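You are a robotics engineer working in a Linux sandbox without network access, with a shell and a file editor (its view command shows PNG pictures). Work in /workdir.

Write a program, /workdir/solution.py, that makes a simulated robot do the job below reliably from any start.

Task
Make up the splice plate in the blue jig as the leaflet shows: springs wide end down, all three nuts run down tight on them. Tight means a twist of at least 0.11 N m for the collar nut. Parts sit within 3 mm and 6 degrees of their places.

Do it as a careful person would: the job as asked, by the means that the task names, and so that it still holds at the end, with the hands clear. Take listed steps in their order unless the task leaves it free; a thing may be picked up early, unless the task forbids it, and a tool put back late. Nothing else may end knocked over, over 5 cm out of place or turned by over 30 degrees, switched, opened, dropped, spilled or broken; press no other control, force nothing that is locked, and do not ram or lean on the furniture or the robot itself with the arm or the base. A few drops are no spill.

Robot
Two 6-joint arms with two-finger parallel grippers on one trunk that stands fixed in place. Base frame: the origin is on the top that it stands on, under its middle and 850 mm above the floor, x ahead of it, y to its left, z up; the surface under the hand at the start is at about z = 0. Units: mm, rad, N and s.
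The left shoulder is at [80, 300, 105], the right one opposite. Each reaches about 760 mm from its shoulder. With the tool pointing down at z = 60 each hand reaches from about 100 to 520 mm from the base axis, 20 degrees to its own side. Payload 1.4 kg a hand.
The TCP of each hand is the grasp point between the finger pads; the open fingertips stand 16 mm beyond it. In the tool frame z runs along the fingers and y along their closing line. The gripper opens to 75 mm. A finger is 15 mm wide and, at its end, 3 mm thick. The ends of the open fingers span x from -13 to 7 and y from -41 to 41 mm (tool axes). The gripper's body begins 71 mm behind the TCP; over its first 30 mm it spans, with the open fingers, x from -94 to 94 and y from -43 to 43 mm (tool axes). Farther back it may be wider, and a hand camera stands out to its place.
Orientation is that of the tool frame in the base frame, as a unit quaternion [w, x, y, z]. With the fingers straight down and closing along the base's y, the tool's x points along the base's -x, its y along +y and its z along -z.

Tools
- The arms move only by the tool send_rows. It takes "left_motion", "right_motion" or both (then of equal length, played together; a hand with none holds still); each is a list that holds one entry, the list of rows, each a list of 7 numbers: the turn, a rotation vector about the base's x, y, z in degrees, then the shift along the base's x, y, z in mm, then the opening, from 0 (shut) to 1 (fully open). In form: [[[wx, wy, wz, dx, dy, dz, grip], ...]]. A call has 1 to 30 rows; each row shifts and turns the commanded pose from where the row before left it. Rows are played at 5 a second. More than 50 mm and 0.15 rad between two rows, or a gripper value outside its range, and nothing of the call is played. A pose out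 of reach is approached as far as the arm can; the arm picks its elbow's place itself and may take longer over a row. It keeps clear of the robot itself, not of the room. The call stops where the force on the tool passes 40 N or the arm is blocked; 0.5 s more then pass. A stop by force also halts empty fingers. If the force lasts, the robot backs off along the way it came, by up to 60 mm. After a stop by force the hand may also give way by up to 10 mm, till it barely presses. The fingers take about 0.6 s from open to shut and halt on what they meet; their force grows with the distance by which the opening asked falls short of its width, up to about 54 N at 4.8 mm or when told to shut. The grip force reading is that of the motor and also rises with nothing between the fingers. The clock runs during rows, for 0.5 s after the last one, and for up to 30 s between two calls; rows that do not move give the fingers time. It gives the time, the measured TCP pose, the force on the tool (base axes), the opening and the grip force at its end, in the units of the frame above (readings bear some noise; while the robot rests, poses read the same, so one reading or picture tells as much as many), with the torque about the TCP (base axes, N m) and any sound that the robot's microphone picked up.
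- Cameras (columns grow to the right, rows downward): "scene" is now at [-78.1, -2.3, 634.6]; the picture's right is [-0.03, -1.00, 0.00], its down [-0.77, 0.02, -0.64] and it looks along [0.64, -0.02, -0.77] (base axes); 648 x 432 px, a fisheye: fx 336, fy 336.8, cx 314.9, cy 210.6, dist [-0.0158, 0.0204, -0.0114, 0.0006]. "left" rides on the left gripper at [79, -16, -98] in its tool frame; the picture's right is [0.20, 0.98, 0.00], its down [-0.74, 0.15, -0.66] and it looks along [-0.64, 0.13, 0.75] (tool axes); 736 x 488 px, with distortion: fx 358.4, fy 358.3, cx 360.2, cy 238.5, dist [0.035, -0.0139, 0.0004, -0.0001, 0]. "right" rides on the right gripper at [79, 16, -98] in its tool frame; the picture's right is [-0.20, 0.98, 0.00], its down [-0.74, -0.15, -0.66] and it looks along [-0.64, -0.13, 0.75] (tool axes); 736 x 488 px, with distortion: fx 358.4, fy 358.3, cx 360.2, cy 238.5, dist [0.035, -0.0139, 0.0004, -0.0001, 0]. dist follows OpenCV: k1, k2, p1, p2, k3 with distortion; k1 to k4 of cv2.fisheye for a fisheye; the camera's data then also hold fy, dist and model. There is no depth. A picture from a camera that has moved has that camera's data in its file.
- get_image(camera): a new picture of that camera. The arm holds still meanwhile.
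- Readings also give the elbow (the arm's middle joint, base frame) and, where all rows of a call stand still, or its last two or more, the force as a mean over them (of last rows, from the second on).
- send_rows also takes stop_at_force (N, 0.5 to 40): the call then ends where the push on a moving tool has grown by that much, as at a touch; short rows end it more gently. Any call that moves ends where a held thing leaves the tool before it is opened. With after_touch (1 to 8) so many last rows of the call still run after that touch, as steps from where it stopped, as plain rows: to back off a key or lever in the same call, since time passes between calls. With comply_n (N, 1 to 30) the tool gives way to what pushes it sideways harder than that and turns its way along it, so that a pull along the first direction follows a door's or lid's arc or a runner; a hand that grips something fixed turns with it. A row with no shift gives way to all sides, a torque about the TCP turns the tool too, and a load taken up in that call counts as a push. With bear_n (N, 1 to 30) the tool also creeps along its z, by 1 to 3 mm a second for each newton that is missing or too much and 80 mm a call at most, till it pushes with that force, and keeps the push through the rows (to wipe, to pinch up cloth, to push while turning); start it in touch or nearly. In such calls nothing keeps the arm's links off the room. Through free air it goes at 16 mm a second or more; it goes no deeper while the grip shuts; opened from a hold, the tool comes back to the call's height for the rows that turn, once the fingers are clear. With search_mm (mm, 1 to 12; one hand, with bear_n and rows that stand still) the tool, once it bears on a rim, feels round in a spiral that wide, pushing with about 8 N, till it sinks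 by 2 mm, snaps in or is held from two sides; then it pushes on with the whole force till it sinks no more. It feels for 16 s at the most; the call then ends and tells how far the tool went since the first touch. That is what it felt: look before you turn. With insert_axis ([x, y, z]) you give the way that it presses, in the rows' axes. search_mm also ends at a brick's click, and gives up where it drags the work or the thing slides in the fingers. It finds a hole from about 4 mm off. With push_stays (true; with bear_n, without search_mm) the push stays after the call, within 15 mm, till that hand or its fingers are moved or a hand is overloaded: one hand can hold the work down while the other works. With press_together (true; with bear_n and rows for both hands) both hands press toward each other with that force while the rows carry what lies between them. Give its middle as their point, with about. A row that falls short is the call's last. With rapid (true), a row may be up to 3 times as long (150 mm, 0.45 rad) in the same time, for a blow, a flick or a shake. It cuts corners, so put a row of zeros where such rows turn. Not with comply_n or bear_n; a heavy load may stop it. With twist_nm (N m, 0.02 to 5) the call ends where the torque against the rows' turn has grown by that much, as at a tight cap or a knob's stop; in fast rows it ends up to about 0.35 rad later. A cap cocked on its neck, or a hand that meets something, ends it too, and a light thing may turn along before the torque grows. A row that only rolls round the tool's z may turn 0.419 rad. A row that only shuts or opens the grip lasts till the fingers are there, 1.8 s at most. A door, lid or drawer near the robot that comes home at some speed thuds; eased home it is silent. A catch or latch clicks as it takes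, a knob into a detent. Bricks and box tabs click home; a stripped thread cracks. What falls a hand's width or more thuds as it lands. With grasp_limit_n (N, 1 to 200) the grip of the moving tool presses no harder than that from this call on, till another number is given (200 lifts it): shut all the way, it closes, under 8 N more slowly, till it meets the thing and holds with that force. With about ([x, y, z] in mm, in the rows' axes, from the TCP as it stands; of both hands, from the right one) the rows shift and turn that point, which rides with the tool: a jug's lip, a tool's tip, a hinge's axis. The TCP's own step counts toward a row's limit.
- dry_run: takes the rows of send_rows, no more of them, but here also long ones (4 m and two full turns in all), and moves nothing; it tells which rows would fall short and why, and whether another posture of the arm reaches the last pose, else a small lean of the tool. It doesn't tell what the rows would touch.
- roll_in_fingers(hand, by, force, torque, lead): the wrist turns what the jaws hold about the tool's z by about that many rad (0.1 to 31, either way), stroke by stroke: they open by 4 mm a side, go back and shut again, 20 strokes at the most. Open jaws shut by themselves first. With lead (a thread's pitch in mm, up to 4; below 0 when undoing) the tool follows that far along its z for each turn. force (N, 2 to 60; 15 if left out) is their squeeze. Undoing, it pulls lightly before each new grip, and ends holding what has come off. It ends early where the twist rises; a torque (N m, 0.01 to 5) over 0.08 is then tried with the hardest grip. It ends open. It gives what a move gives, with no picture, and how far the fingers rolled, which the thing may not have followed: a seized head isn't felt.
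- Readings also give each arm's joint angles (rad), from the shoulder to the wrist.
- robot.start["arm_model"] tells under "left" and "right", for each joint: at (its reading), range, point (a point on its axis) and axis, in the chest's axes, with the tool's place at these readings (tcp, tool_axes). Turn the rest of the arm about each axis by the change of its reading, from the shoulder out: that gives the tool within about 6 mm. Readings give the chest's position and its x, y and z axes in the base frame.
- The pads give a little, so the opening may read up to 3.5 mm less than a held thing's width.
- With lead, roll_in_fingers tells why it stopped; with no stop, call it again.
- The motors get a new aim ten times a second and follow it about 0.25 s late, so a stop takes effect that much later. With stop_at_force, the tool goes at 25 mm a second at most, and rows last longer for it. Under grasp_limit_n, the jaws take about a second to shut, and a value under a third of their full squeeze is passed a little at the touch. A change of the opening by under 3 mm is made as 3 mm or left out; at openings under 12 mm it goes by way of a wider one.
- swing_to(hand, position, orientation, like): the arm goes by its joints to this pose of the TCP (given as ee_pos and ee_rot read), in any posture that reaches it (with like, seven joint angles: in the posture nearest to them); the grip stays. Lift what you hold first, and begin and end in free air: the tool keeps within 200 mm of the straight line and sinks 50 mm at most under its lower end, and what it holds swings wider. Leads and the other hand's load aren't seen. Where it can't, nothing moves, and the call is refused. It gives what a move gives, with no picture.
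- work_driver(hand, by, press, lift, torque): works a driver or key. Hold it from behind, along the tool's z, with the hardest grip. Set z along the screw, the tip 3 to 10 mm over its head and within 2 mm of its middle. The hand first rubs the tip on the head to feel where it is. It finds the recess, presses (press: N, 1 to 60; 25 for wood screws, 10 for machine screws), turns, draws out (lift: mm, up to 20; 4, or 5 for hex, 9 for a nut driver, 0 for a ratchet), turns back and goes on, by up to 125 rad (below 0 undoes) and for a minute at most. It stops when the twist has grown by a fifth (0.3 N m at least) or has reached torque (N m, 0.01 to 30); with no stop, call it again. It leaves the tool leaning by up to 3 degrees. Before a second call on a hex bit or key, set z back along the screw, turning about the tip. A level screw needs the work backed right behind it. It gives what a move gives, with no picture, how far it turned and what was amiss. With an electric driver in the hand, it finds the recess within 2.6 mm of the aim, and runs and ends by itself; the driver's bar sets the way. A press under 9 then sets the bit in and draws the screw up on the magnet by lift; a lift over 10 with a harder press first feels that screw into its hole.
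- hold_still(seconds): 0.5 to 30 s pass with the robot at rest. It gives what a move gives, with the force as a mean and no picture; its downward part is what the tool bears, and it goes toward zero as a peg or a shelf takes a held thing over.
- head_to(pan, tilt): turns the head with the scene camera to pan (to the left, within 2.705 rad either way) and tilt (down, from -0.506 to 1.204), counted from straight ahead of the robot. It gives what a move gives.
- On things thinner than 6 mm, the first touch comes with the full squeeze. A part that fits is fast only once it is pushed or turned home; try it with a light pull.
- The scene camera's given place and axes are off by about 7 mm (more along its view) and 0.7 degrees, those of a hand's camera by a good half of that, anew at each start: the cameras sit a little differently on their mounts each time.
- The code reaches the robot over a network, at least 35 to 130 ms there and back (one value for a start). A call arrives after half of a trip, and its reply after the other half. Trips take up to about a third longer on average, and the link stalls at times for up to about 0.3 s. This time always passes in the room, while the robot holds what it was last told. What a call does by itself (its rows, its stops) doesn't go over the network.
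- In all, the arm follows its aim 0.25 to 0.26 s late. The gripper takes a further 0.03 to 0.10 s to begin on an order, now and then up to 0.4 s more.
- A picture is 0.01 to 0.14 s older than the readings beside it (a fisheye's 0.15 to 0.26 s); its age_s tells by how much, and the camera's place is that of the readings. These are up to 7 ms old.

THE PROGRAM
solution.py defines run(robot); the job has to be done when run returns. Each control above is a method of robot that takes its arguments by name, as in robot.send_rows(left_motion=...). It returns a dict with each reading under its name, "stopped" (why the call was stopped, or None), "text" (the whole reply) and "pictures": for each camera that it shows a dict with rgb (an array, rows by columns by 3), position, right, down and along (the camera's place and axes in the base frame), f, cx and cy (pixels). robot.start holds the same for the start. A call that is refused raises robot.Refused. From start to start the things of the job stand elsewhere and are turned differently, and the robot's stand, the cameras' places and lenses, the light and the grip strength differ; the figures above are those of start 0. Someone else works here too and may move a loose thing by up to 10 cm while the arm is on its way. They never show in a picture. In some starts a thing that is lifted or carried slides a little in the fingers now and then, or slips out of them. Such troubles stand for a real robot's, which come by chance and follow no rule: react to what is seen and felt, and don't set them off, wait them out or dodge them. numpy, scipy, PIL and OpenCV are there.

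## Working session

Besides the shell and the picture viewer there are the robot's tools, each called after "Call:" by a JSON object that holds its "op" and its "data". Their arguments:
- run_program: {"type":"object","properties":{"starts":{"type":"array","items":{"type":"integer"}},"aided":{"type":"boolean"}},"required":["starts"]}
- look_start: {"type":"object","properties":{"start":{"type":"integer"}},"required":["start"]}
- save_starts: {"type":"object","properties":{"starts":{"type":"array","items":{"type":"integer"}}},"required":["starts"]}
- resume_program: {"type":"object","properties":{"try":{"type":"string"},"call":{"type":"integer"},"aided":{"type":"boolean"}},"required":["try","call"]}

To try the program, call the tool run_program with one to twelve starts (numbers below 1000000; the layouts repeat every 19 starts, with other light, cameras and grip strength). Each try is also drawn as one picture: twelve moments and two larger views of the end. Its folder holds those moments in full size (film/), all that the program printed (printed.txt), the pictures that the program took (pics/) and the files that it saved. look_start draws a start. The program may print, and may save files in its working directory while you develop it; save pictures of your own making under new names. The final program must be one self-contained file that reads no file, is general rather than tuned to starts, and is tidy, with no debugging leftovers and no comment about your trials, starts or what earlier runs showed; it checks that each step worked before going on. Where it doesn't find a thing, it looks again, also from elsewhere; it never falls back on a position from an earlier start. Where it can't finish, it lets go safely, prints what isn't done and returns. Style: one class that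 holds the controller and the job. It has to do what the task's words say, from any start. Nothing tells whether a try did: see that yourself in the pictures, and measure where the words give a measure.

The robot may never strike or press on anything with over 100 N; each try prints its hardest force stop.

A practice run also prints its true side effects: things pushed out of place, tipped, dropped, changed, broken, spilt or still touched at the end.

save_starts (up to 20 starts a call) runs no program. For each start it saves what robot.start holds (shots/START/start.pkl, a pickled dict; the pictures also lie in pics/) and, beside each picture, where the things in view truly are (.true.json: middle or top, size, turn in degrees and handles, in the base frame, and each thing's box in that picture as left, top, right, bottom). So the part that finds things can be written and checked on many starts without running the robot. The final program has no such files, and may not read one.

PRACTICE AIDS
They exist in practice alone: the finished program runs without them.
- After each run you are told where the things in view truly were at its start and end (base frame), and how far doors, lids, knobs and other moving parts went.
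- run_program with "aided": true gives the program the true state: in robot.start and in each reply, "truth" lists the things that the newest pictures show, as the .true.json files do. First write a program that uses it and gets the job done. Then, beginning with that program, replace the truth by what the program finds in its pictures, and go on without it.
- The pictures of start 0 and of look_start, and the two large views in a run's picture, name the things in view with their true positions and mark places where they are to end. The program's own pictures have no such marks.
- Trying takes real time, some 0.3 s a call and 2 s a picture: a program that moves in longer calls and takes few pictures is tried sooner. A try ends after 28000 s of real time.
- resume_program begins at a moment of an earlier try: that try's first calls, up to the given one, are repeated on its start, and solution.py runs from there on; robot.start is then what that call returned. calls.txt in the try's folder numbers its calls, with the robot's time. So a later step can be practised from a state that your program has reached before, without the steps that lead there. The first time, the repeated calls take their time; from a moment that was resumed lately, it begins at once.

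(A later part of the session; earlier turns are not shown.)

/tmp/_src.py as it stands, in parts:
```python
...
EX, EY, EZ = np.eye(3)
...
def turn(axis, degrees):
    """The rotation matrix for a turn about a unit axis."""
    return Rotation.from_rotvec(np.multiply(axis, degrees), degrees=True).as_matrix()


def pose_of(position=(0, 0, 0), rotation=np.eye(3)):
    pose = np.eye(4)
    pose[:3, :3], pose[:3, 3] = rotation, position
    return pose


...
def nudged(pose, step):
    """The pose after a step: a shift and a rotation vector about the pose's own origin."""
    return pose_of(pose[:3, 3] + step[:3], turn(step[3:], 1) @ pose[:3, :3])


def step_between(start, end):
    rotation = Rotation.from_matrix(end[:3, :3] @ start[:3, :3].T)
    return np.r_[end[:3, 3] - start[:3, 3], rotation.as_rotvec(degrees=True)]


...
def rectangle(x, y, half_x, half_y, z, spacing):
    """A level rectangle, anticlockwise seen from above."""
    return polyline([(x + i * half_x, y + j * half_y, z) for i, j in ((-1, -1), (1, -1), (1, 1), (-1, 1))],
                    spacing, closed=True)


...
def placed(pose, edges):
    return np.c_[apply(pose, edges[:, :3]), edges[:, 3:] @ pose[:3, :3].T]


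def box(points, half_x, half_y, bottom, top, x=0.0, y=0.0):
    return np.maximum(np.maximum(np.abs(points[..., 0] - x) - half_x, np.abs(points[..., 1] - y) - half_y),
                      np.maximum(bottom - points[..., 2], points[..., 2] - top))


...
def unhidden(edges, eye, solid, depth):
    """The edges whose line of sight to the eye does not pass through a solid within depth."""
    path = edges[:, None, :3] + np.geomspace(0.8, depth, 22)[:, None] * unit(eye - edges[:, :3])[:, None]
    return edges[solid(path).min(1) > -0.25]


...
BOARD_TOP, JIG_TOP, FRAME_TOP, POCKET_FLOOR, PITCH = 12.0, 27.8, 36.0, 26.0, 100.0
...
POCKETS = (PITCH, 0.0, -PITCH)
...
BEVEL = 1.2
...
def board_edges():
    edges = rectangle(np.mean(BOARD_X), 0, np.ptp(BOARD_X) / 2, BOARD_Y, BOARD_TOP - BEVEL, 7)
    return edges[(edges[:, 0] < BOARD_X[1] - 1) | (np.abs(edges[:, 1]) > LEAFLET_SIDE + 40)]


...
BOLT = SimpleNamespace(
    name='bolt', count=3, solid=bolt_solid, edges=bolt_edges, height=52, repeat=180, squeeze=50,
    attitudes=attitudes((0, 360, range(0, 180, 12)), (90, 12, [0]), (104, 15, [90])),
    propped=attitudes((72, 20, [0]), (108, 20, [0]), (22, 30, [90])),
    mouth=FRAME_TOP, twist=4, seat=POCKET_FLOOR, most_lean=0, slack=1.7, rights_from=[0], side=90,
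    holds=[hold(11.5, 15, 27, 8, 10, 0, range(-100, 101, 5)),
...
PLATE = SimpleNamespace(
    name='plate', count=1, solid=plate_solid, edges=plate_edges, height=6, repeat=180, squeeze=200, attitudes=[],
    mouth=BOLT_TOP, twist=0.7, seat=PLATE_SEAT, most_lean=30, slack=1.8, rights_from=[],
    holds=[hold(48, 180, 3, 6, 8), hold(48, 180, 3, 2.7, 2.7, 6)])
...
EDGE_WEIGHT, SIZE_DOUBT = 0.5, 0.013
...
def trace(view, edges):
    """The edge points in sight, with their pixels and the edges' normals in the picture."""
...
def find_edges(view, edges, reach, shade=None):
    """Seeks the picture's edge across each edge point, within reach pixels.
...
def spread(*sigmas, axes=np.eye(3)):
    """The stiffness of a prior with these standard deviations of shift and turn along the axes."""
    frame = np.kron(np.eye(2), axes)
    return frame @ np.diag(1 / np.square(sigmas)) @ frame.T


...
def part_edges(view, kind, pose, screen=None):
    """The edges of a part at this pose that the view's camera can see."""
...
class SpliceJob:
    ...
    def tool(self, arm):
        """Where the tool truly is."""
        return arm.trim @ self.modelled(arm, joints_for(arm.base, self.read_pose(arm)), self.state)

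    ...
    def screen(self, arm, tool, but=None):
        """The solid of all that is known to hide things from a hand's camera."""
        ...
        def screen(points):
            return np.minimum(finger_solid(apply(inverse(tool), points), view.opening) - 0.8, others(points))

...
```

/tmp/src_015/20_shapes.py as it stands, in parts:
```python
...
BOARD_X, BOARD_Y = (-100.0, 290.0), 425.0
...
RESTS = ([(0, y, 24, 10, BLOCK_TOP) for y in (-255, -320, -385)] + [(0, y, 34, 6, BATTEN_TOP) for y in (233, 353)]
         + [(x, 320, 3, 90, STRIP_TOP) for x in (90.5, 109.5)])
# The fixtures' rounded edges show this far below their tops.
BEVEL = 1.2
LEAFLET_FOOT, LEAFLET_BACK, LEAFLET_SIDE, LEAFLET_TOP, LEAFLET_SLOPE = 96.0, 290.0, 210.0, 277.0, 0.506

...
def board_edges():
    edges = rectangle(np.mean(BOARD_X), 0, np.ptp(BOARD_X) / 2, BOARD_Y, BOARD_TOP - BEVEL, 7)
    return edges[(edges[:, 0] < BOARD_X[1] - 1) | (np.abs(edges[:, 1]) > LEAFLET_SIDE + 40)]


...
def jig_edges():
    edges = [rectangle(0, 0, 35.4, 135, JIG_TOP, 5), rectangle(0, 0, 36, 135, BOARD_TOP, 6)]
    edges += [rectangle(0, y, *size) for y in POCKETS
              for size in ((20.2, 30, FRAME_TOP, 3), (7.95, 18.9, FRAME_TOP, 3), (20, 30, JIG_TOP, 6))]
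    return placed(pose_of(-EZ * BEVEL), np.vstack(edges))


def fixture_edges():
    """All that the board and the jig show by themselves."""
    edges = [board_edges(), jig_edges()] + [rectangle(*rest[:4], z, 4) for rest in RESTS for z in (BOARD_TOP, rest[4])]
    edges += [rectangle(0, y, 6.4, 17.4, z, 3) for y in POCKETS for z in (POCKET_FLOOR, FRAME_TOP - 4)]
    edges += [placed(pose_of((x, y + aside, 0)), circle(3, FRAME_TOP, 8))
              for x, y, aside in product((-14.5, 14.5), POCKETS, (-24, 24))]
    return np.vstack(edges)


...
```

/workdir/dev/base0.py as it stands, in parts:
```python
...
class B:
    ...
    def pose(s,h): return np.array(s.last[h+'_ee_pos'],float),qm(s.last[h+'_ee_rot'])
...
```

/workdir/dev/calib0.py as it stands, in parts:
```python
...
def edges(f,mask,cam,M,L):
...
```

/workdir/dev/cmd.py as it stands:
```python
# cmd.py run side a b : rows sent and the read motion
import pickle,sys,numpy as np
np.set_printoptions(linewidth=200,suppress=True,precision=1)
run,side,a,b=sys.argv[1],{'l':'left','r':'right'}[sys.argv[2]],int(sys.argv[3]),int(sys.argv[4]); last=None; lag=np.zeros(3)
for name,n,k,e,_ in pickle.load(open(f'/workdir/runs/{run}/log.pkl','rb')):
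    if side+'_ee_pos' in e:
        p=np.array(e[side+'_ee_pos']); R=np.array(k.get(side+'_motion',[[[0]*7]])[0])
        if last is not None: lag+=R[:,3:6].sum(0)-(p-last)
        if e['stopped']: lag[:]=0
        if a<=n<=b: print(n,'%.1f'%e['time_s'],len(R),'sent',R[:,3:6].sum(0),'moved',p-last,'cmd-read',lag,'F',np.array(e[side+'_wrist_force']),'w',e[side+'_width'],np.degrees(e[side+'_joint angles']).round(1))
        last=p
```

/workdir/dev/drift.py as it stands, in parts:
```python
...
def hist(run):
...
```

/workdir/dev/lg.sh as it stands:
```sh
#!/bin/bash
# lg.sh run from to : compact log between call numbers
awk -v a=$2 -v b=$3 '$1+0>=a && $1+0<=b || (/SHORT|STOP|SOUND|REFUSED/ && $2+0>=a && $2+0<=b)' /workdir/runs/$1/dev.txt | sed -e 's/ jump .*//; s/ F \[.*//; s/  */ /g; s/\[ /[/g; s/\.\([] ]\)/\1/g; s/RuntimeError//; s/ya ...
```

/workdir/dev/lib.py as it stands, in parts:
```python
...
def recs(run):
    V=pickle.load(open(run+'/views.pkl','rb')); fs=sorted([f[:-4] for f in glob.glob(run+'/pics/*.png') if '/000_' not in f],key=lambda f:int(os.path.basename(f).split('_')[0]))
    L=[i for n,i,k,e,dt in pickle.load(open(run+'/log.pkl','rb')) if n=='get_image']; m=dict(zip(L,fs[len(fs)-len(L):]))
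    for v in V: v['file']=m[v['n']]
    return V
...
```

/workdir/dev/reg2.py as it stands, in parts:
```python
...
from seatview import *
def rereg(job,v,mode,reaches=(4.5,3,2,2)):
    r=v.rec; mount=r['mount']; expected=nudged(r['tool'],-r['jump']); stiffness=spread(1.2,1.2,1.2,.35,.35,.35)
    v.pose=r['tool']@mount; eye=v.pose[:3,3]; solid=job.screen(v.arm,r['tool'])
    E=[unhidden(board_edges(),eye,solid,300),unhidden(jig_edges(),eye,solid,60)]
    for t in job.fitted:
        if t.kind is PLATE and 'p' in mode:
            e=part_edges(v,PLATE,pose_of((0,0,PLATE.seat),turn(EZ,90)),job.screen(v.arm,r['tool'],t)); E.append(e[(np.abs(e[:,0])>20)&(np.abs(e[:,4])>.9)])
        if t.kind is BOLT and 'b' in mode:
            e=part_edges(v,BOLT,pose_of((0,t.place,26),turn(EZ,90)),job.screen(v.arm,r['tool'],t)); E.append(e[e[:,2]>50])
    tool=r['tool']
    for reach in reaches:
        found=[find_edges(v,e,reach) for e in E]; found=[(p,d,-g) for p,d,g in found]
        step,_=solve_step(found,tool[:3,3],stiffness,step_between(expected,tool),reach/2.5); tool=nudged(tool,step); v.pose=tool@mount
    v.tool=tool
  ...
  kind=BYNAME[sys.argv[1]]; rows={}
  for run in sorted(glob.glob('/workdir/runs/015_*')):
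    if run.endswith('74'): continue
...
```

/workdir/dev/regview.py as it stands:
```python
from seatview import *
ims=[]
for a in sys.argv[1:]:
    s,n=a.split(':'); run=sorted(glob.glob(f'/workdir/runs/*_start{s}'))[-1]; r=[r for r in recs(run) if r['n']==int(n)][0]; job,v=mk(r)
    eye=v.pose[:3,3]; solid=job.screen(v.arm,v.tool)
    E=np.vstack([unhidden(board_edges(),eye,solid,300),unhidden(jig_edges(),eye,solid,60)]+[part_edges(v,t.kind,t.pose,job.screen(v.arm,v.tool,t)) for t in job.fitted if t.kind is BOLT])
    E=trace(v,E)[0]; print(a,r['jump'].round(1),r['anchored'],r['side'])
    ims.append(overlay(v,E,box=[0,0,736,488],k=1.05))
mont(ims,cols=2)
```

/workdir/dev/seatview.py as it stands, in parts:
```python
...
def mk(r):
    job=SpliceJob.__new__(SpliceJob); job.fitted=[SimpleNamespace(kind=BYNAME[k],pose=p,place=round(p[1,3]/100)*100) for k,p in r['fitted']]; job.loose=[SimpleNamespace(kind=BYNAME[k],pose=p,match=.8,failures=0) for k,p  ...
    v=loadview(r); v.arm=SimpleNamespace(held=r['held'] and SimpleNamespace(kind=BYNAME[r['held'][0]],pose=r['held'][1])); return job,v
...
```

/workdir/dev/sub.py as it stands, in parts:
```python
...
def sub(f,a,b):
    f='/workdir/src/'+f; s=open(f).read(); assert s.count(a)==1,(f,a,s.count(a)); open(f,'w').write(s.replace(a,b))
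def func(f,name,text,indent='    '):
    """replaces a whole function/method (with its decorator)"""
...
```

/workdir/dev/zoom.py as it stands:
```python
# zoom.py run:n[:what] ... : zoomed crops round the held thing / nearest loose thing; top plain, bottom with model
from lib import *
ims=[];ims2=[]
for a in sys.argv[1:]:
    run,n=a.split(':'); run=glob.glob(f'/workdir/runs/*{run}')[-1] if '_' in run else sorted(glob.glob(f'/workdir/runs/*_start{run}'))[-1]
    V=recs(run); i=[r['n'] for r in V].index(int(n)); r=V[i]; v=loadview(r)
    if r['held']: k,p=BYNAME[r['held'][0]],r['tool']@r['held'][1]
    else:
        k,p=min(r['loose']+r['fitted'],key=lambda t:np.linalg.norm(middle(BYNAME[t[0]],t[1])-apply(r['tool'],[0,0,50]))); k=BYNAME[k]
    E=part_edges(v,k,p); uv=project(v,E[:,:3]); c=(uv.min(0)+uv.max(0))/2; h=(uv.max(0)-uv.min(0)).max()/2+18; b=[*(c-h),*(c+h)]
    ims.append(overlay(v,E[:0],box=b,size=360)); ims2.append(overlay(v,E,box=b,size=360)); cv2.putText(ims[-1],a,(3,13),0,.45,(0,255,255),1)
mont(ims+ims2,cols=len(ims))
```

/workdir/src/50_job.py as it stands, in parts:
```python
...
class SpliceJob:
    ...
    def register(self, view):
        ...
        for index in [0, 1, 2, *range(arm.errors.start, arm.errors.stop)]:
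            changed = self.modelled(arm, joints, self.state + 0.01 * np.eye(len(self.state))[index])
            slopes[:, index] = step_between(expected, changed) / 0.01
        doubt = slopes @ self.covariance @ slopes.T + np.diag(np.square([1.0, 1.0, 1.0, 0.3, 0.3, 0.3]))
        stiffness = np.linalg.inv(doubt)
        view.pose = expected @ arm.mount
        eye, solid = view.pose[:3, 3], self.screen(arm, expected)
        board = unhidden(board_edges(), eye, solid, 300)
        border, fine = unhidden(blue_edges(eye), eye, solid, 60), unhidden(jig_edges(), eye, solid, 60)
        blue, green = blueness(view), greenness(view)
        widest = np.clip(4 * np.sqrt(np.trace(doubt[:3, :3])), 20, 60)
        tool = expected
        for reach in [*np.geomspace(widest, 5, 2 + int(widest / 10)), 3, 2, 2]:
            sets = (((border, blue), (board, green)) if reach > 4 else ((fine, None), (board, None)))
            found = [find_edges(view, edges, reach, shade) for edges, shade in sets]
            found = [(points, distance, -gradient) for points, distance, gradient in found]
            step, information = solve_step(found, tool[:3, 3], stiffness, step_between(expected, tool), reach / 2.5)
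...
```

```bash
cd /workdir/dev && export OMP_NUM_THREADS=1 OPENBLAS_NUM_THREADS=1; cat > ba.py <<'EOF'
# bundle adjustment of the fixtures' edge classes
from seatview import *
rng=np.random.default_rng(0); VS=[]
for run in sorted(glob.glob('/workdir/runs/015_*')):
    if run.endswith('74'): continue
    R=[r for r in recs(run) if r['anchored'] and any(k=='bolt' for k,p in r['fitted']) and not any(k=='nut' for k,p in r['fitted']) and not (r['held'] and r['held'][0] in('nut','plate')) and r['tag'] not in ('regrip',) and abs(r['tool'][1,3])<160]
    for i in rng.permutation(len(R))[:14]:
        job,v=mk(R[i]); v.job=job; del v.soft_grain; VS.append(v)
def classes(v):
    job=v.job; eye=v.pose[:3,3]; solid=job.screen(v.arm,v.tool); C={}
    def add(nm,e,depth=60,sol=solid,split=True):
        e=unhidden(e,eye,sol,depth); n=np.cross(e[:,3:],EZ); near=(n*(eye-e[:,:3])).sum(1)>0
        for s,m in (('near',near),('far',~near)):
            if m.any(): C.setdefault(nm+' '+s,[]).append(e[m])
    low=lambda e: placed(pose_of(-EZ*BEVEL),e)
    for nm,e in (('jigtop',rectangle(0,0,35.4,135,JIG_TOP,5)),('jigfoot',rectangle(0,0,36,135,BOARD_TOP,6))):
        e=low(e); add(nm+' long',e[abs(e[:,4])>.9]); add(nm+' end',e[abs(e[:,4])<.9])
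    for y in POCKETS:
        add('frametop',low(rectangle(0,y,20.2,30,FRAME_TOP,3))); add('mouth',low(rectangle(0,y,7.95,18.9,FRAME_TOP,3))); add('framefoot',low(rectangle(0,y,20,30,JIG_TOP,6)))
    add('board',board_edges(),300)
    for t in job.fitted:
        if t.kind is PLATE:
            for nm,z in (('platetop',43),('platefoot',37)):
                e=rectangle(0,0,24.35,125,z,4); add(nm,e[abs(e[:,4])>.9],60,lambda p:np.minimum(job.screen(v.arm,v.tool,t)(p),box(p,24,125,37,43)))
        if t.kind is BOLT:
            e=part_edges(v,BOLT,pose_of((0,t.place,26),turn(EZ,90)),job.screen(v.arm,v.tool,t)); C.setdefault('bolt',[]).append(e[e[:,2]>50])
    return {k:np.vstack(e) for k,e in C.items()}
for v in VS: v.C=classes(v); v.prior=v.tool
names=sorted({k for v in VS for k in v.C}-{'bolt'}); G=np.zeros(2*len(names))
for it,reach in enumerate((4.5,4,3,3,3,2.5,2.5,2,2,2)):
    H=np.diag(np.full(len(G),1/1.0**2)); b=-G/1.0**2; back=[]; cnt=np.zeros(len(names)); tot=np.zeros(len(names)); rs=np.zeros(len(names))
    for v in VS:
        A=[];B=[];D=[]
        for k,e in v.C.items():
            e=e.copy()
            if k!='bolt': i=names.index(k); e[:,:3]+=np.cross(e[:,3:],EZ)*G[2*i]+EZ*G[2*i+1]; tot[i]+=len(trace(v,e)[0])
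            p,d,g=find_edges(v,e,reach)
            if not len(p): continue
            Jg=np.zeros((len(p),len(G)))
            if k!='bolt':
                idx=np.linalg.norm(p[:,None]-e[None,:,:3],axis=2).argmin(1); Jg[:,2*i]=(g*np.cross(e[idx,3:],EZ)).sum(1); Jg[:,2*i+1]=g[:,2]; cnt[i]+=len(p); rs[i]+=np.minimum(abs(d),1.5).sum()
            A.append(np.c_[-g,np.radians(np.cross(p-v.tool[:3,3],-g))]); B.append(Jg); D.append(d)
        A,B,D=np.vstack(A),np.vstack(B),np.concatenate(D); sc=reach/2.5; w=EDGE_WEIGHT/max(sc,1)**2/(1+(D/sc)**2)**2
        S=spread(3,3,3,1,1,1); Haa=A.T*w@A+S; Hab=A.T*w@B; ba=A.T*w@D-S@step_between(v.prior,v.tool); K=np.linalg.inv(Haa)
        H+=B.T*w@B-Hab.T@K@Hab; b+=B.T*w@D-Hab.T@K@ba; back.append((K,Hab,ba))
    dG=np.linalg.solve(H,b); G+=dG
    for v,(K,Hab,ba) in zip(VS,back): v.tool=nudged(v.tool,K@(ba-Hab@dG)); v.pose=v.tool@v.rec['mount']
sd=np.sqrt(np.diag(np.linalg.inv(H)))
for i,k in enumerate(names): print('%-20s out %5.2f (%.2f) up %5.2f (%.2f) found %5d of %5d res %.2f'%(k,G[2*i],sd[2*i],G[2*i+1],sd[2*i+1],cnt[i],tot[i],rs[i]/max(cnt[i],1)))
d=np.array([step_between(v.prior,v.tool) for v in VS]); print(len(VS),d.mean(0),d.std(0))
pickle.dump((names,G),open('/tmp/ba.pkl','wb'))
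EOF
time python ba.py
```

```text
board far            out -0.39 (0.05) up  0.88 (0.12) found  6829 of  6975 res 0.19
board near           out -0.43 (0.27) up  0.08 (0.98) found   102 of   102 res 0.10
framefoot far        out -0.03 (0.11) up  0.04 (1.00) found    59 of    59 res 0.44
framefoot near       out  0.14 (0.05) up  0.06 (0.13) found  1591 of  1683 res 0.50
frametop far         out -0.07 (0.05) up  0.33 (0.20) found  1070 of  1073 res 0.33
frametop near        out -0.18 (0.04) up -0.17 (0.11) found  2463 of  2464 res 0.27
jigfoot end far      out  0.21 (0.15) up  0.01 (1.00) found    44 of    44 res 0.38
jigfoot end near     out -0.13 (0.07) up  2.87 (0.53) found   477 of   515 res 0.32
jigfoot long far     out  0.02 (0.09) up  0.05 (0.98) found   140 of   140 res 0.64
jigfoot long near    out  0.01 (0.04) up  3.93 (0.14) found  4573 of  4576 res 0.26
jigtop end far       out  0.04 (0.05) up -1.11 (0.10) found  1131 of  1153 res 0.46
jigtop end near      out -0.79 (0.08) up -2.37 (0.55) found   599 of   608 res 0.47
jigtop long far      out  0.65 (0.05) up -1.46 (0.11) found  4255 of  4583 res 0.49
jigtop long near     out -0.74 (0.04) up -1.00 (0.13) found  5224 of  5539 res 0.45
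mouth far            out  0.00 (1.00) up  0.00 (1.00) found     0 of     0 res 0.00
platefoot far        out  0.36 (0.12) up  0.08 (1.00) found    95 of   104 res 0.61
platefoot near       out -0.47 (0.04) up -1.25 (0.11) found  5719 of  5738 res 0.46
platetop far         out  0.34 (0.06) up -0.60 (0.10) found  4478 of  4613 res 0.38
platetop near        out -0.05 (0.04) up  0.20 (0.13) found  5193 of  5682 res 0.70
154 [ 0.16 -0.03  0.09  0.02 -0.13 -0.03] [0.6  0.44 0.82 0.15 0.29 0.09]
real	0m31.430s
user	0m29.269s
sys	0m1.633s
```

```bash
cd /workdir/dev && export OMP_NUM_THREADS=1 OPENBLAS_NUM_THREADS=1; cp -r ../src src_015b; cat sub.py; python - <<'EOF'
from sub import *
sub('20_shapes.py', '''# The fixtures' rounded edges show this far below their tops.
BEVEL = 1.2
''', '''# The rounded edges of the steel frames and of the jig's base show this far from their tops and bottoms.
BEVEL, ROUNDING = 1.1, 2.7
''')
sub('20_shapes.py', "edges = rectangle(np.mean(BOARD_X), 0, np.ptp(BOARD_X) / 2, BOARD_Y, BOARD_TOP - BEVEL, 7)",
 "edges = rectangle(np.mean(BOARD_X), 0, np.ptp(BOARD_X) / 2 - 0.4, BOARD_Y - 0.4, BOARD_TOP - 0.3, 7)")
func('20_shapes.py', 'blue_edges', '''def facing(edges, eye):
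    """Which edges of an anticlockwise outline have the eye on their outer side."""
    return (np.cross(edges[:, 3:], EZ) * (eye - edges[:, :3])).sum(1) > 0


def blue_edges(eye):
    """The borders of the jig's blue as seen from the eye, with the blue to their left."""
    rim = rectangle(0, 0, 36, 135, JIG_TOP - ROUNDING, 5)
    rim[facing(rim, eye), 2] = BOARD_TOP + ROUNDING
    frames = np.vstack([rectangle(0, y, 20.1, 30, FRAME_TOP - BEVEL, 3) for y in POCKETS])
    frames[:, 3:] *= -1
    return np.vstack([rim, frames])
''', indent='')
func('20_shapes.py', 'jig_edges', '''def jig_edges(eye):
    shoulder = rectangle(0, 0, 35.4, 135, JIG_TOP - BEVEL, 5)
    inner = [rectangle(0, y, *size) for y in POCKETS
             for size in ((7.95, 18.9, FRAME_TOP - BEVEL, 3), (20.1, 30, JIG_TOP - BEVEL, 6))]
    return np.vstack([blue_edges(eye), shoulder[facing(shoulder, eye)], *inner])
''', indent='')
sub('20_shapes.py', """    edges = [board_edges(), jig_edges()] + [rectangle(*rest[:4], z, 4) for rest in RESTS for z in (BOARD_TOP, rest[4])]
""", """    edges = [board_edges(), jig_edges(EZ)] + [rectangle(0, 0, 36, 135, BOARD_TOP + z, 6) for z in (0, ROUNDING)]
    edges += [rectangle(*rest[:4], z, 4) for rest in RESTS for z in (BOARD_TOP, rest[4])]
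""")
sub('50_job.py', "unhidden(jig_edges(), eye, solid, 60)", "unhidden(jig_edges(eye), eye, solid, 60)")
EOF
sed -n '/^def board_edges/,/^# The hand/p' ../src/20_shapes.py
sed -i 's/jig_edges()/jig_edges(eye)/' reg2.py regview.py
python - <<'EOF'
s=open('reg2.py').read()
s=s.replace("e=part_edges(v,PLATE,pose_of((0,0,PLATE.seat),turn(EZ,90)),job.screen(v.arm,r['tool'],t)); E.append(e[(np.abs(e[:,0])>20)&(np.abs(e[:,4])>.9)])","e=rectangle(0,0,24.45,120,42.9,4); E.append(unhidden(e[abs(e[:,4])>.9],eye,job.screen(v.arm,r['tool'],t),60))").replace("spread(1.2,1.2,1.2,.35,.35,.35)","spread(1.8,1.8,1.8,.5,.5,.5)").replace("(4.5,3,2,2)","(4.5,4,3,2,2)")
open('reg2.py','w').write(s)
EOF
(python reg2.py washer > /tmp/w.txt &  python reg2.py spring > /tmp/s.txt; wait); cat /tmp/w.txt /tmp/s.txt
```

```text
import re
def sub(f,a,b):
    f='/workdir/src/'+f; s=open(f).read(); assert s.count(a)==1,(f,a,s.count(a)); open(f,'w').write(s.replace(a,b))
def func(f,name,text,indent='    '):
    """replaces a whole function/method (with its decorator)"""
    f='/workdir/src/'+f; s=open(f).read()
    m=re.search(r'^(%s@\w+.*\n)?%sdef %s\(.*?(?=^\n+%s(def |@|# -)|^\n\n\S|\Z)'%(indent,indent,name,indent),s,flags=re.S|re.M) if False else None
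    L=s.split('\n'); i=[k for k,l in enumerate(L) if l.startswith(f'{indent}def {name}(')]; assert len(i)==1,(f,name); i=i[0]; j=i+1
    while j<len(L) and (not L[j].strip() or L[j].startswith(indent+' ')): j+=1
    while not L[j-1].strip(): j-=1
    if L[i-1].startswith(indent+'@'): i-=1
    new=text.strip('\n').split('\n') if text else []
    if not text: j+=1 if indent else 2
    open(f,'w').write('\n'.join(L[:i]+new+L[j:]))
def board_edges():
    edges = rectangle(np.mean(BOARD_X), 0, np.ptp(BOARD_X) / 2 - 0.4, BOARD_Y - 0.4, BOARD_TOP - 0.3, 7)
    return edges[(edges[:, 0] < BOARD_X[1] - 1) | (np.abs(edges[:, 1]) > LEAFLET_SIDE + 40)]


def facing(edges, eye):
    """Which edges of an anticlockwise outline have the eye on their outer side."""
    return (np.cross(edges[:, 3:], EZ) * (eye - edges[:, :3])).sum(1) > 0


def blue_edges(eye):
    """The borders of the jig's blue as seen from the eye, with the blue to their left."""
    rim = rectangle(0, 0, 36, 135, JIG_TOP - ROUNDING, 5)
    rim[facing(rim, eye), 2] = BOARD_TOP + ROUNDING
    frames = np.vstack([rectangle(0, y, 20.1, 30, FRAME_TOP - BEVEL, 3) for y in POCKETS])
    frames[:, 3:] *= -1
    return np.vstack([rim, frames])


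def jig_edges(eye):
    shoulder = rectangle(0, 0, 35.4, 135, JIG_TOP - BEVEL, 5)
    inner = [rectangle(0, y, *size) for y in POCKETS
             for size in ((7.95, 18.9, FRAME_TOP - BEVEL, 3), (20.1, 30, JIG_TOP - BEVEL, 6))]
    return np.vstack([blue_edges(eye), shoulder[facing(shoulder, eye)], *inner])


def fixture_edges():
    """All that the board and the jig show by themselves."""
    edges = [board_edges(), jig_edges(EZ)] + [rectangle(0, 0, 36, 135, BOARD_TOP + z, 6) for z in (0, ROUNDING)]
    edges += [rectangle(*rest[:4], z, 4) for rest in RESTS for z in (BOARD_TOP, rest[4])]
    edges += [rectangle(0, y, 6.4, 17.4, z, 3) for y in POCKETS for z in (POCKET_FLOOR, FRAME_TOP - 4)]
    edges += [placed(pose_of((x, y + aside, 0)), circle(3, FRAME_TOP, 8))
              for x, y, aside in product((-14.5, 14.5), POCKETS, (-24, 24))]
    return np.vstack(edges)


# The hand, in the tool frame.
washer '' [-0.04 -0.22  0.6 ] [0.77 0.66] [[-1.9, 0.5, 0.8, 57.0, 339.0]]
washer 'p' [-0.19 -0.18  0.6 ] [0.86 0.73] [[-2.3, 1.4, 0.8, 57.0, 339.0], [-2.1, -0.8, 0.6, 64.0, 328.0], [-0.3, -1.7, 0.5, 65.0, 335.0]]
washer 'b' [-0.09 -0.15  0.6 ] [0.62 0.57] []
washer 'pb' [-0.18 -0.2   0.6 ] [0.64 0.6 ] []
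spring '' [ 0.48 -0.15  0.66] [1.34 0.56] [[4.6, 0.4, 0.6, 57.0, 437.0], [-2.3, 1.2, 0.8, 57.0, 486.0], [4.2, 0.5, 0.6, 60.0, 446.0], [-1.8, -1.1, 0.7, 64.0, 458.0], [3.3, 0.3, 0.7, 68.0, 541.0], [1.6, 0.2, 0.6, 73.0, 592.0]]
spring 'p' [ 0.37 -0.06  0.66] [1.52 0.73] [[4.6, 0.4, 0.6, 57.0, 437.0], [-2.3, 1.8, 0.8, 57.0, 486.0], [-1.9, 0.2, 0.7, 58.0, 521.0], [0.3, -2.3, 0.7, 59.0, 549.0], [4.2, 0.5, 0.6, 60.0, 446.0], [-2.5, -1.4, 0.7, 64.0, 458.0], [2.7, 0.3, 0.7, 68.0, 541.0], [4.6, -0.1, 0.7, 73.0, 592.0]]
spring 'b' [ 0.51 -0.04  0.66] [1.37 0.44] [[3.4, -0.1, 0.5, 57.0, 437.0], [-1.8, 0.8, 0.8, 57.0, 486.0], [4.4, 0.5, 0.6, 60.0, 446.0], [-2.4, -0.5, 0.7, 64.0, 458.0], [2.0, 0.3, 0.7, 68.0, 541.0], [4.6, -0.0, 0.7, 73.0, 592.0], [1.6, -0.2, 0.6, 75.0, 566.0], [2.0, 0.6, 0.7, 75.0, 697.0]]
spring 'pb' [ 0.36 -0.06  0.66] [1.29 0.55] [[4.3, 0.5, 0.6, 60.0, 446.0], [-1.9, -0.9, 0.7, 64.0, 458.0], [2.6, 0.3, 0.7, 68.0, 541.0], [4.5, -0.1, 0.7, 73.0, 592.0], [1.7, 0.8, 0.7, 75.0, 671.0], [2.2, 0.6, 0.7, 75.0, 697.0]]
```

```bash
cd /workdir/dev && export OMP_NUM_THREADS=1 OPENBLAS_NUM_THREADS=1; python - <<'EOF'
from drift import *
import glob
for r in sorted(glob.glob('/workdir/runs/015_*')):
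    r=r.split('/')[-1]; h=hist(r)[('plate',0)]; print(r[-2:],' '.join('%d%s%s'%(n,p,str(o).replace(' ','')) for n,p,o in h if p[0]!='n' and p[0]!='p')[:200], '| first', [o for n,p,o in h if p[0]=='p'][-1:])
EOF
./lg.sh 015_start58 345 440 | cut -c1-170; grep -h -A7 "plan washer.*1.2" ../runs/015_*/dev.txt | grep -E "adv" | sed 's/  */ /g' | cut -c1-100 | head -30
```

```text
57 334w0(-1,0) | first [(0, 0)]
58 374w100(-1,-3) 386w100(-1,-4) 463w-100(0,-4) 464w-100(-1,-4) 561s0(0,-4) 641s-100(-1,-4) 644s-100(0,-4) 646s-100(-1,-4) 665s-100(0,-4) 666s-100(-1,-4) | first [(0, -1)]
59  | first [(0, -1)]
60 374w-100(-1,-1) 375w-100(0,-1) 378w-100(-1,0) 437s100(0,0) | first [(0, -1)]
62 476s100(0,1) | first [(1, 1)]
64  | first [(0, 0)]
65 345w0(0,0) 347w0(-1,0) 520s0(-1,1) | first [(0, -1)]
68 432w0(0,0) | first [(0, 1)]
70 445s100(0,0) 450s100(0,-1) | first [(0, -1)]
73 453s100(0,0) | first [(-1, 0)]
74  | first [(-1, -1)]
75 325w100(0,-2) | first [(0, -1)]
 345 t548 width 35.1
 349 t557 load 0.67 d [-0 0 0 0 3 0] washer [4.8 102 112.4] lean 2.5 yaw 149 | true [3 102 117] tilt 1 yaw 59
 349 t557 bolt False bolt [0.7 99.7 52 ] lean 0.1 yaw 90 | true [0 100 52] tilt 0 yaw -89
 355 t561 adv 6 short -1.0 miss [0 -0.6 -1 ]
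 356 t561 load 0.60 d [-0 0 0 0 0 0] washer [0.9 100.4 85.6] lean 0.3 yaw 150 | true [-1 101 91] tilt 4 yaw 60
 363 t567 adv 7 short -0.1 miss [0.4 -0.6 -0.1]
 368 t570 adv 5 short -0.3 miss [0.7 -0.6 -0.3]
 369 t570 load 0.65 d [-0 0 0 -0 -0 -0] washer [0.6 99.3 48.9] lean 0.3 yaw 150 | true [-2 100 54] tilt 4 yaw 60
 370 t571 adv 1 short 0.3 miss [0.2 -0 0.3]
 376 t579 let go washer [0.2 100.3 46.7] lean 0.0 yaw 150 | true [-3 99 44] tilt 0 yaw 60
 377 t579 seat 0.55 washer [-3.2 99.8 44.5] lean 0.0 yaw 90 | true [-3 99 44] tilt 0 yaw 60
 377 t579 ATTEMPT washer 100.0 cpu 134
 377 t579 plan washer 100.0 (left, lean, 0, lvl, 1.5, bite, 4, open, 55, give, 0.0, direct)
 379 t582 locate 1.00 washer [-3.6 100 44.4] lean 0.1 yaw 0 | true [-3 99 44] tilt 0 yaw 60
 381 t584 locate 1.00 washer [-2.2 100 43 ] lean 0.2 yaw -0 | true [-3 99 44] tilt 0 yaw 60
 385 t587 adv 4 short 3.9 miss [-0.5 -0.9 4 ]
 386 t590 width 34.9
 386 t590 adv 0 short -5.5 miss [-2.1 1.5 -5.5]
 387 t590 load 0.55 d [-2 0 0 -0 1 0] washer [-1.1 102.1 42.4] lean 0.9 yaw -0 | true [-2 101 44] tilt 0 yaw 55
 387 t590 adv 0 short -4.3 miss [-0.9 2.2 -4.3]
 394 t598 let go washer [0.6 98 47 ] lean 0.4 yaw -0 | true [1 97 45] tilt 0 yaw 55
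 395 t598 seat 0.60 washer [0.8 97.4 44.5] lean 0.2 yaw 90 | true [1 97 45] tilt 0 yaw 55
 395 t598 ATTEMPT washer 100.0 cpu 135
 395 t598 FITTED washer 100.0 [(bolt, [-1, 99, 52], 0, -90), (washer, [1, 97, 45], 0, 55)]
 396 t599 ATTEMPT washer 0.0 cpu 135
 396 t599 plan washer 0.0 (right, lean, 0, lvl, 1.5, bite, 4, open, 55, give, 0.0, direct)
 399 t605 locate 0.73 washer [-3.5 -319.6 22.6] lean 0.2 yaw 0 | true [0 -320 23] tilt 0 yaw -90
 401 t607 locate 0.73 washer [-3.1 -319.1 22.2] lean 0.6 yaw 0 | true [0 -320 23] tilt 0 yaw -90
 405 t611 adv 4 short 0.0 miss [-0.1 0.4 0 ]
 406 t614 width 34.9
 410 t623 load 0.53 d [-1 0 -0 -0 1 0] washer [-2.2 -1 112.1] lean 4.9 yaw 149 | true [-2 -3 111] tilt 7 yaw 59
 410 t623 bolt True bolt [0.4 0.5 52 ] lean 0.0 yaw 90 | true [0 0 52] tilt 0 yaw 90
 415 t628 adv 5 short -1.4 miss [-0.4 -1.1 -1.4]
 416 t628 load 0.53 d [0 0 -0 -0 -0 0] washer [0.2 -1.1 85.1] lean 0.9 yaw 150 | true [-1 -3 84] tilt 2 yaw 59
 422 t634 adv 6 short 0.1 miss [-0.5 0.3 0.1]
 427 t639 adv 5 short 0.2 miss [-0.4 -0.7 0.2]
 428 t639 load 0.44 d [0 -0 -0 0 -1 0] washer [0.6 -0.5 53.3] lean 1.0 yaw 150 | true [0 -2 53] tilt 3 yaw 59
 430 t641 adv 2 short -0.6 miss [0.2 -0.1 -0.6]
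 433 t645 let go washer [0.2 -0.1 50.8] lean 0.2 yaw 150 | true [2 -2 45] tilt 0 yaw 57
 434 t645 seat 0.77 washer [1.5 -0 44.5] lean 0.2 yaw 90 | true [2 -2 45] tilt 0 yaw 57
 434 t645 FITTED washer 0.0 [(plate, [-1, -4, 40], 0, 90), (bolt, [0, 0, 52], 0, 90), (washer, [2, -2, 45], 0, 57)]
 435 t646 ATTEMPT washer -100.0 cpu 136
 435 t646 plan washer -100.0 (right, lean, 0, lvl, 1.5, bite, 4, open, 55, give, 0.0, direct)
 438 t654 locate 0.78 washer [-3.2 -384.2 23.5] lean 3.3 yaw -6 | true [0 -385 23] tilt 0 yaw -90
 440 t656 locate 0.78 washer [-3.8 -383.6 23.4] lean 0.5 yaw 0 | true [0 -385 23] tilt 0 yaw -90
 376 t482 adv 6 short 2.7 miss [ 0.2 -0.1 3.1] F [1.8, 3.5, 9.6]
 378 t486 adv 0 short -4.7 miss [ 3.2 -1.5 -4.7] F [0.9, 2.5, 6.5]
 379 t486 adv 0 short -3.0 miss [ 1.5 -2.3 -3. ] F [0.9, 2.5, 6.5]
 687 t1059 adv 5 short 0.2 miss [ 0.3 -0.2 0.2] F [-0.6, -1.0, 0.4]
 752 t1140 adv 5 short 0.1 miss [ 0.6 -0.2 0.1] F [-0.5, -1.2, 0.7]
 775 t1167 adv 9 short 0.4 miss [ 0. -0.1 0.8] F [-0.2, 0.6, 5.8]
 788 t1183 adv 5 short 0.6 miss [ 0.3 -0.1 0.6] F [3.6, 5.2, 1.2]
```

```bash
cd /workdir/dev && export OMP_NUM_THREADS=1 OPENBLAS_NUM_THREADS=1; python cmd.py 015_start58 l 336 346 | cut -c1-200; python cmd.py 015_start58 l 362 394 | cut -c1-200
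```

```text
337 534.4 1 sent [0 0 0] moved [0.1 0.3 0.1] cmd-read [2.6 0.6 1.5] F [ 1.1 -0.6 -0.6] w 61.8 [ 50.5  10.7   0.   96.7  69.1  92.5 -39.4]
338 539.5 21 sent [ -20.9 -260.5   -7.8] moved [ -21.9 -259.6   -6. ] cmd-read [ 3.6 -0.3 -0.2] F [ 1.  -3.1  1.5] w 54.8 [  75.7   47.9    0.    45.5   79.2  101.4 -103.7]
340 541.8 7 sent [ 11.5  -1.9 -41.7] moved [ 10.9  -0.1 -41.5] cmd-read [ 4.2 -2.1 -0.5] F [-1.3  7.3 -1.5] w 54.8 [  74.5   48.2    0.    54.4   70.6  101.4 -106.3]
342 542.8 1 sent [ 1.5 -0.7 -6.9] moved [ 0.7 -0.6 -6. ] cmd-read [ 5.  -2.2 -1.4] F [-0.7  0.5  1.5] w 54.8 [  74.4   48.6    0.    55.1   69.6  101.4 -106.5]
343 543.7 1 sent [ 1.  -0.4 -2.7] moved [ 1.3 -0.6 -5.9] cmd-read [ 4.7 -2.   1.8] F [ 0.6 -2.8  0.2] w 54.8 [  74.3   48.8    0.    56.1   68.3  101.4 -106.4]
344 544.6 1 sent [ 0.7 -0.1 -1.6] moved [ 0.4  0.2 -1.5] cmd-read [ 4.9 -2.3  1.6] F [ 0.7 -4.3  0.8] w 54.8 [  74.2   48.8    0.    56.4   67.9  101.4 -106.4]
345 547.8 3 sent [0. 0. 0.] moved [ 1.2 -3.2  2.3] cmd-read [ 3.7  0.9 -0.7] F [-2.2  6.3 -0.6] w 35.1 [  74.2   48.7    0.    56.2   67.4  101.4 -106.4]
346 549.4 5 sent [-0.1  0.4 30. ] moved [-0.3  0.3 27.4] cmd-read [3.9 1.  1.9] F [-0.8  1.4 -2.1] w 35.1 [  74.2   48.8    0.    49.9   73.4  101.4 -106.5]
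362 566.0 1 sent [-0.1  0.1 -2.5] moved [-0.7  0.5 -2.6] cmd-read [ 3.4 -2.1 -1.2] F [-1.2  1.   0.8] w 35.1 [ 28.3   7.5   0.  106.   70.3  92.7  -2.3]
363 566.8 1 sent [ 0.  -0.  -0.6] moved [ 0.5 -0.6 -0.7] cmd-read [ 2.9 -1.5 -1.1] F [-0.9  0.3  1.7] w 35.1 [ 28.3   7.6   0.  106.1  70.1  92.7  -2.3]
364 567.5 1 sent [-0.6  0.4 -8. ] moved [-1.   0.4 -6.9] cmd-read [ 3.4 -1.5 -2.2] F [-0.4  1.   2.3] w 35.1 [ 28.3   7.7   0.  107.6  68.5  92.7  -2.3]
365 568.3 1 sent [-0.1  0.2 -8. ] moved [-0.4 -0.2 -8.5] cmd-read [ 3.7 -1.1 -1.7] F [1.  1.7 0.3] w 35.1 [ 28.4   8.    0.  109.2  66.5  92.7  -2.3]
366 569.0 1 sent [ 0.1  0.4 -4.3] moved [ 0.6  0.2 -4.6] cmd-read [ 3.2 -0.9 -1.4] F [ 1.1 -0.9  1.1] w 35.1 [ 28.3   8.4   0.  109.9  65.5  92.7  -2.3]
367 569.8 1 sent [-0.3  0.3 -2.5] moved [-0.3  0.6 -3.4] cmd-read [ 3.2 -1.2 -0.5] F [ 1.5 -0.4  1. ] w 35.1 [ 28.2   8.4   0.  110.6  64.7  92.7  -2.3]
368 570.5 1 sent [-0.1 -0.1 -1. ] moved [ 0.5 -0.7 -1.5] cmd-read [ 2.6 -0.6  0. ] F [-3.9  2.5 -1.2] w 35.1 [ 28.4   8.9   0.  110.4  64.7  92.7  -2.6]
370 571.4 1 sent [-0.4  0.4 -1.5] moved [-0.5  0.7 -1.5] cmd-read [ 2.8 -0.9  0. ] F [ 1.6 -1.4  0. ] w 35.1 [ 28.3   9.    0.  110.8  64.4  92.7  -2.6]
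371 572.4 2 sent [-0.1  0.  -0.2] moved [-0.1 -0.3  0. ] cmd-read [ 2.8 -0.5 -0.2] F [ 1.7 -1.1  1.5] w 35.1 [ 28.4   8.9   0.  110.8  64.4  92.7  -2.6]
372 573.8 2 sent [-0.   0.2 -0.2] moved [ 0.1  0.9 -0.7] cmd-read [ 2.6 -1.3  0.4] F [0.7 0.2 1.6] w 35.1 [ 28.1   8.7   0.  111.2  63.9  92.6  -2.7]
373 574.8 2 sent [-0.1 -0.3  0.2] moved [ 0.  -0.2  0. ] cmd-read [ 2.6 -1.4  0.6] F [0.4 0.  0.5] w 35.1 [ 28.2   8.7   0.  111.2  63.9  92.6  -2.7]
374 576.1 3 sent [0. 0. 0.] moved [0.4 0.8 0.3] cmd-read [ 2.2 -2.2  0.3] F [0.3 0.  2.4] w 49.1 [ 28.2   8.7   0.  111.2  64.   93.   -2.7]
375 577.7 5 sent [ 2.6 -2.  24.9] moved [ 4.3 -2.6 22.9] cmd-read [ 0.5 -1.6  2.3] F [ 0.6 -0.3 -1.2] w 49.1 [ 28.3   8.2   0.  106.2  69.   93.   -2.8]
376 579.2 5 sent [ 2.9 -2.3 29.9] moved [ 1.6 -2.4 30.8] cmd-read [ 1.8 -1.5  1.3] F [ 0.8  0.1 -2.2] w 49.1 [28.5  8.1  0.  99.4 76.1 93.  -2.8]
378 581.8 8 sent [-9.1  4.4 -2.4] moved [-10.8   5.6  -1.1] cmd-read [ 3.5 -2.7  0. ] F [ 2.6 -1.9  1.4] w 55.1 [ 23.3  -1.1   0.  108.1  70.3  91.8  22.3]
380 583.9 7 sent [  3.1  -0.4 -45.2] moved [  2.6  -0.5 -43.4] cmd-read [ 4.  -2.5 -1.8] F [-0.1 -1.   1.3] w 55.1 [ 23.1   0.3   0.  116.6  59.8  91.8  22.8]
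382 584.8 1 sent [ 1.  -0.3 -7.6] moved [ 0.2  0.3 -8. ] cmd-read [ 4.7 -3.1 -1.3] F [-0.7 -0.2  0.9] w 55.1 [ 22.9   0.9   0.  117.9  58.1  91.7  22.8]
383 585.5 1 sent [ 0.8 -0.5 -2.5] moved [ 1.2 -0.9 -2. ] cmd-read [ 4.3 -2.7 -1.8] F [0.1 1.3 3.1] w 55.1 [ 22.8   1.1   0.  118.2  57.4  91.5  22.8]
384 586.3 1 sent [ 0.1  0.  -2.5] moved [-0.3 -0.5 -0.9] cmd-read [ 4.7 -2.2 -3.5] F [ 1.6  1.3 12.5] w 55.0 [ 22.7   1.2   0.  118.3  57.3  91.   22.8]
385 587.0 1 sent [ 0.  -0.   1.7] moved [ 0.  -0.3  0.1] cmd-read [ 4.7 -1.9 -1.9] F [-2.2  2.6  6.2] w 55.0 [ 22.7   1.2   0.  118.3  57.3  91.   22.8]
386 590.0 3 sent [0. 0. 0.] moved [-0.3  2.4  0.6] cmd-read [ 5.  -4.3 -2.5] F [ 3.2 -1.2  8.5] w 34.9 [ 22.5   1.4   0.  118.   57.8  91.3  22.7]
388 591.1 2 sent [ 0.7 -1.7  3.3] moved [ 1.1 -2.7  0.5] cmd-read [ 4.6 -3.3  0.3] F [-2.7  1.7 -1.4] w 34.9 [ 23.    1.1   0.  118.   57.4  91.4  22.8]
389 592.1 2 sent [-0.1  0.2  2.4] moved [ 0.7 -0.6  1.8] cmd-read [ 3.9 -2.5  0.9] F [ 1.2  0.1 -2.1] w 34.9 [ 23.    0.9   0.  117.8  57.5  91.4  23.5]
390 593.0 2 sent [-0.5  0.5  1.2] moved [ 0.8 -0.5  1.4] cmd-read [ 2.6 -1.5  0.7] F [-1.7  1.  -2.4] w 34.9 [ 22.9   0.9   0.  117.5  57.7  91.4  23.5]
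391 594.0 2 sent [-0.9  0.8  0.4] moved [-1.  -0.5  1.1] cmd-read [ 2.7 -0.2  0. ] F [ 1.1 -0.3 -0.1] w 34.9 [ 23.3   0.9   0.  117.2  58.1  91.5  23.5]
392 595.1 3 sent [0. 0. 0.] moved [ 0.7  0.7 -0.3] cmd-read [ 2.  -0.9  0.3] F [ 2.4 -1.1  0.1] w 49.0 [ 23.    0.9   0.  117.3  58.1  91.5  23.5]
393 596.7 5 sent [ 0.   0.1 25. ] moved [ 0.  -0.5 23.2] cmd-read [ 2.  -0.3  2.2] F [ 0.3 -0.5 -2.1] w 49.0 [ 23.1  -0.1   0.  112.9  63.4  91.5  23.5]
394 598.2 5 sent [-0.1  0.2 30. ] moved [-0.2  0.4 31.3] cmd-read [ 2.1 -0.5  0.9] F [-0.1  0.6 -2.8] w 49.0 [ 23.   -0.8   0.  106.5  70.6  91.5  23.4]
```

```bash
cd /workdir/dev && export OMP_NUM_THREADS=1 OPENBLAS_NUM_THREADS=1; python zoom.py 73:924 73:945 73:967 73:994; ./lg.sh 015_start73 1069 1200 | grep -v -E "seat|search" | cut -c1-170 | head -50
```

```text
1069 t1633 note 0.37 nut [0.4 -57.4 49.5] lean 0.0 yaw 10 | true [4 -57 49] tilt 180 yaw 26
1071 t1635 note 0.51 nut [4.3 -56.4 49.3] lean 178.6 yaw -33 | true [4 -57 49] tilt 180 yaw 26
1081 t1651 note 0.67 nut [4.4 -57.8 49.2] lean 178.9 yaw -20 | true [4 -57 49] tilt 180 yaw 26
1083 t1656 locate 0.67 nut [4.3 -57.3 49.5] lean 179.8 yaw -35 | true [4 -57 49] tilt 180 yaw 26
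1083 t1656 plan nut -100.0 (right, lean, -140, lvl, 0.5, bite, 3.5, open, 45, give, 0.0, relay)
1086 t1667 FORGET 0.67 nut [4.3 -57.3 49.5] lean 179.8 yaw -35 | true [4 -57 49] tilt 180 yaw 26
1086 t1667 TROUBLE (the nut is no longer where it was seen) [attempt, approach, locate, locate]
1089 t1672 ATTEMPT nut -100.0 cpu 219
1100 t1695 note 0.51 nut [4.4 -56.3 49.1] lean 179.9 yaw -37 | true [4 -57 49] tilt 180 yaw 26
1110 t1711 note 0.65 nut [4.6 -57.5 49.2] lean 179.1 yaw -56 | true [4 -57 49] tilt 180 yaw 26
1112 t1714 locate 0.78 nut [3.5 -57.3 49.3] lean 179.8 yaw -19 | true [4 -57 49] tilt 180 yaw 26
1112 t1714 plan nut -100.0 (right, lean, -140, lvl, 0.5, bite, 3.5, open, 45, give, 0.0, relay)
1115 t1724 locate 0.78 nut [4.1 -57 48.8] lean 179.7 yaw -38 | true [4 -57 49] tilt 180 yaw 26
1117 t1727 locate 0.78 nut [3.9 -56.7 48.6] lean 179.8 yaw -37 | true [4 -57 49] tilt 180 yaw 26
1122 t1732 adv 5 short -0.5 miss [0.1 2 1 ]
1125 t1736 width 24.8
1127 t1737 load 0.47 d [-3 -0 2 0 -1 -0] nut [6 -50.7 75.7] lean 178.8 yaw -37 | true [5 -54 77] tilt 180 yaw 26
1129 t1744 load 0.52 d [0 -0 -0 -0 -0 -0] nut [-24.8 -184.5 63.3] lean 111.4 yaw 82 | true [-25 -183 65] tilt 110 yaw 108
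1140 t1753 adv 10 short 9.8 miss [2.5 0.4 10.9]
1143 t1758 let go nut [-17.3 -179.5 22.2] lean 109.2 yaw 83 | true [-18 -182 23] tilt 109 yaw 104
1144 t1758 locate 1.00 nut [-17.9 -181.4 23.1] lean 107.6 yaw 84 | true [-18 -182 23] tilt 109 yaw 104
1144 t1758 ATTEMPT nut -100.0 cpu 232
1144 t1758 plan nut -100.0 (right, lean, 85, lvl, 0.5, bite, 3.5, open, 45, give, 0.0, relay)
1147 t1767 locate 1.00 nut [-17 -181.3 23.1] lean 107.6 yaw 83 | true [-18 -182 23] tilt 109 yaw 104
1149 t1769 locate 1.00 nut [-18.4 -181.3 22.8] lean 107.1 yaw 84 | true [-18 -182 23] tilt 109 yaw 104
1153 t1773 adv 4 short 0.5 miss [0 0.5 0.5]
1154 t1775 width 24.8
1156 t1777 load 0.61 d [-1 0 -0 -0 -0 0] nut [-15.7 -177.4 49.9] lean 106.7 yaw 85 | true [-15 -178 50] tilt 109 yaw 103
1158 t1782 load 0.61 d [-0 -0 0 -0 -0 0] nut [26.1 -184.9 65.9] lean 40.3 yaw -128 | true [25 -180 67] tilt 43 yaw -175
1171 t1792 adv 12 short 7.5 miss [-1.4 2.1 8.7]
1174 t1797 let go nut [28.6 -177.8 22.3] lean 39.0 yaw -128 | true [31 -181 19] tilt 0 yaw 176
1175 t1797 locate 0.62 nut [33.7 -189 18.5] lean 0.1 yaw -3 | true [31 -181 19] tilt 0 yaw 176
1175 t1797 ATTEMPT nut -100.0 cpu 235
1175 t1797 plan nut -100.0 (left, lean, 0, lvl, 8.5, bite, 3.5, open, 38, give, 0.0, direct)
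1179 t1811 locate 0.83 nut [31.5 -180.6 18.4] lean 0.2 yaw 56 | true [31 -181 19] tilt 0 yaw 176
1181 t1813 locate 0.83 nut [31.7 -180.6 19 ] lean 0.1 yaw 56 | true [31 -181 19] tilt 0 yaw 176
1185 t1816 adv 4 short -0.4 miss [0.3 0.7 -0.4]
1186 t1818 width 19.8
1189 t1825 load 0.63 d [0 -0 -0 0 -1 -0] nut [-1.9 -102.9 119.2] lean 1.7 yaw 149 | true [-1 -103 119] tilt 1 yaw -91
1189 t1825 bolt True bolt [-0.3 -100.3 52 ] lean 0.0 yaw 90 | true [0 -100 52] tilt 0 yaw -90
1194 t1829 adv 5 short 0.3 miss [1.1 -0.3 0.3]
1195 t1829 load 0.58 d [0 -0 -0 0 -0 -0] nut [0.7 -100.2 91.7] lean 0.3 yaw 151 | true [1 -100 92] tilt 1 yaw -89
```

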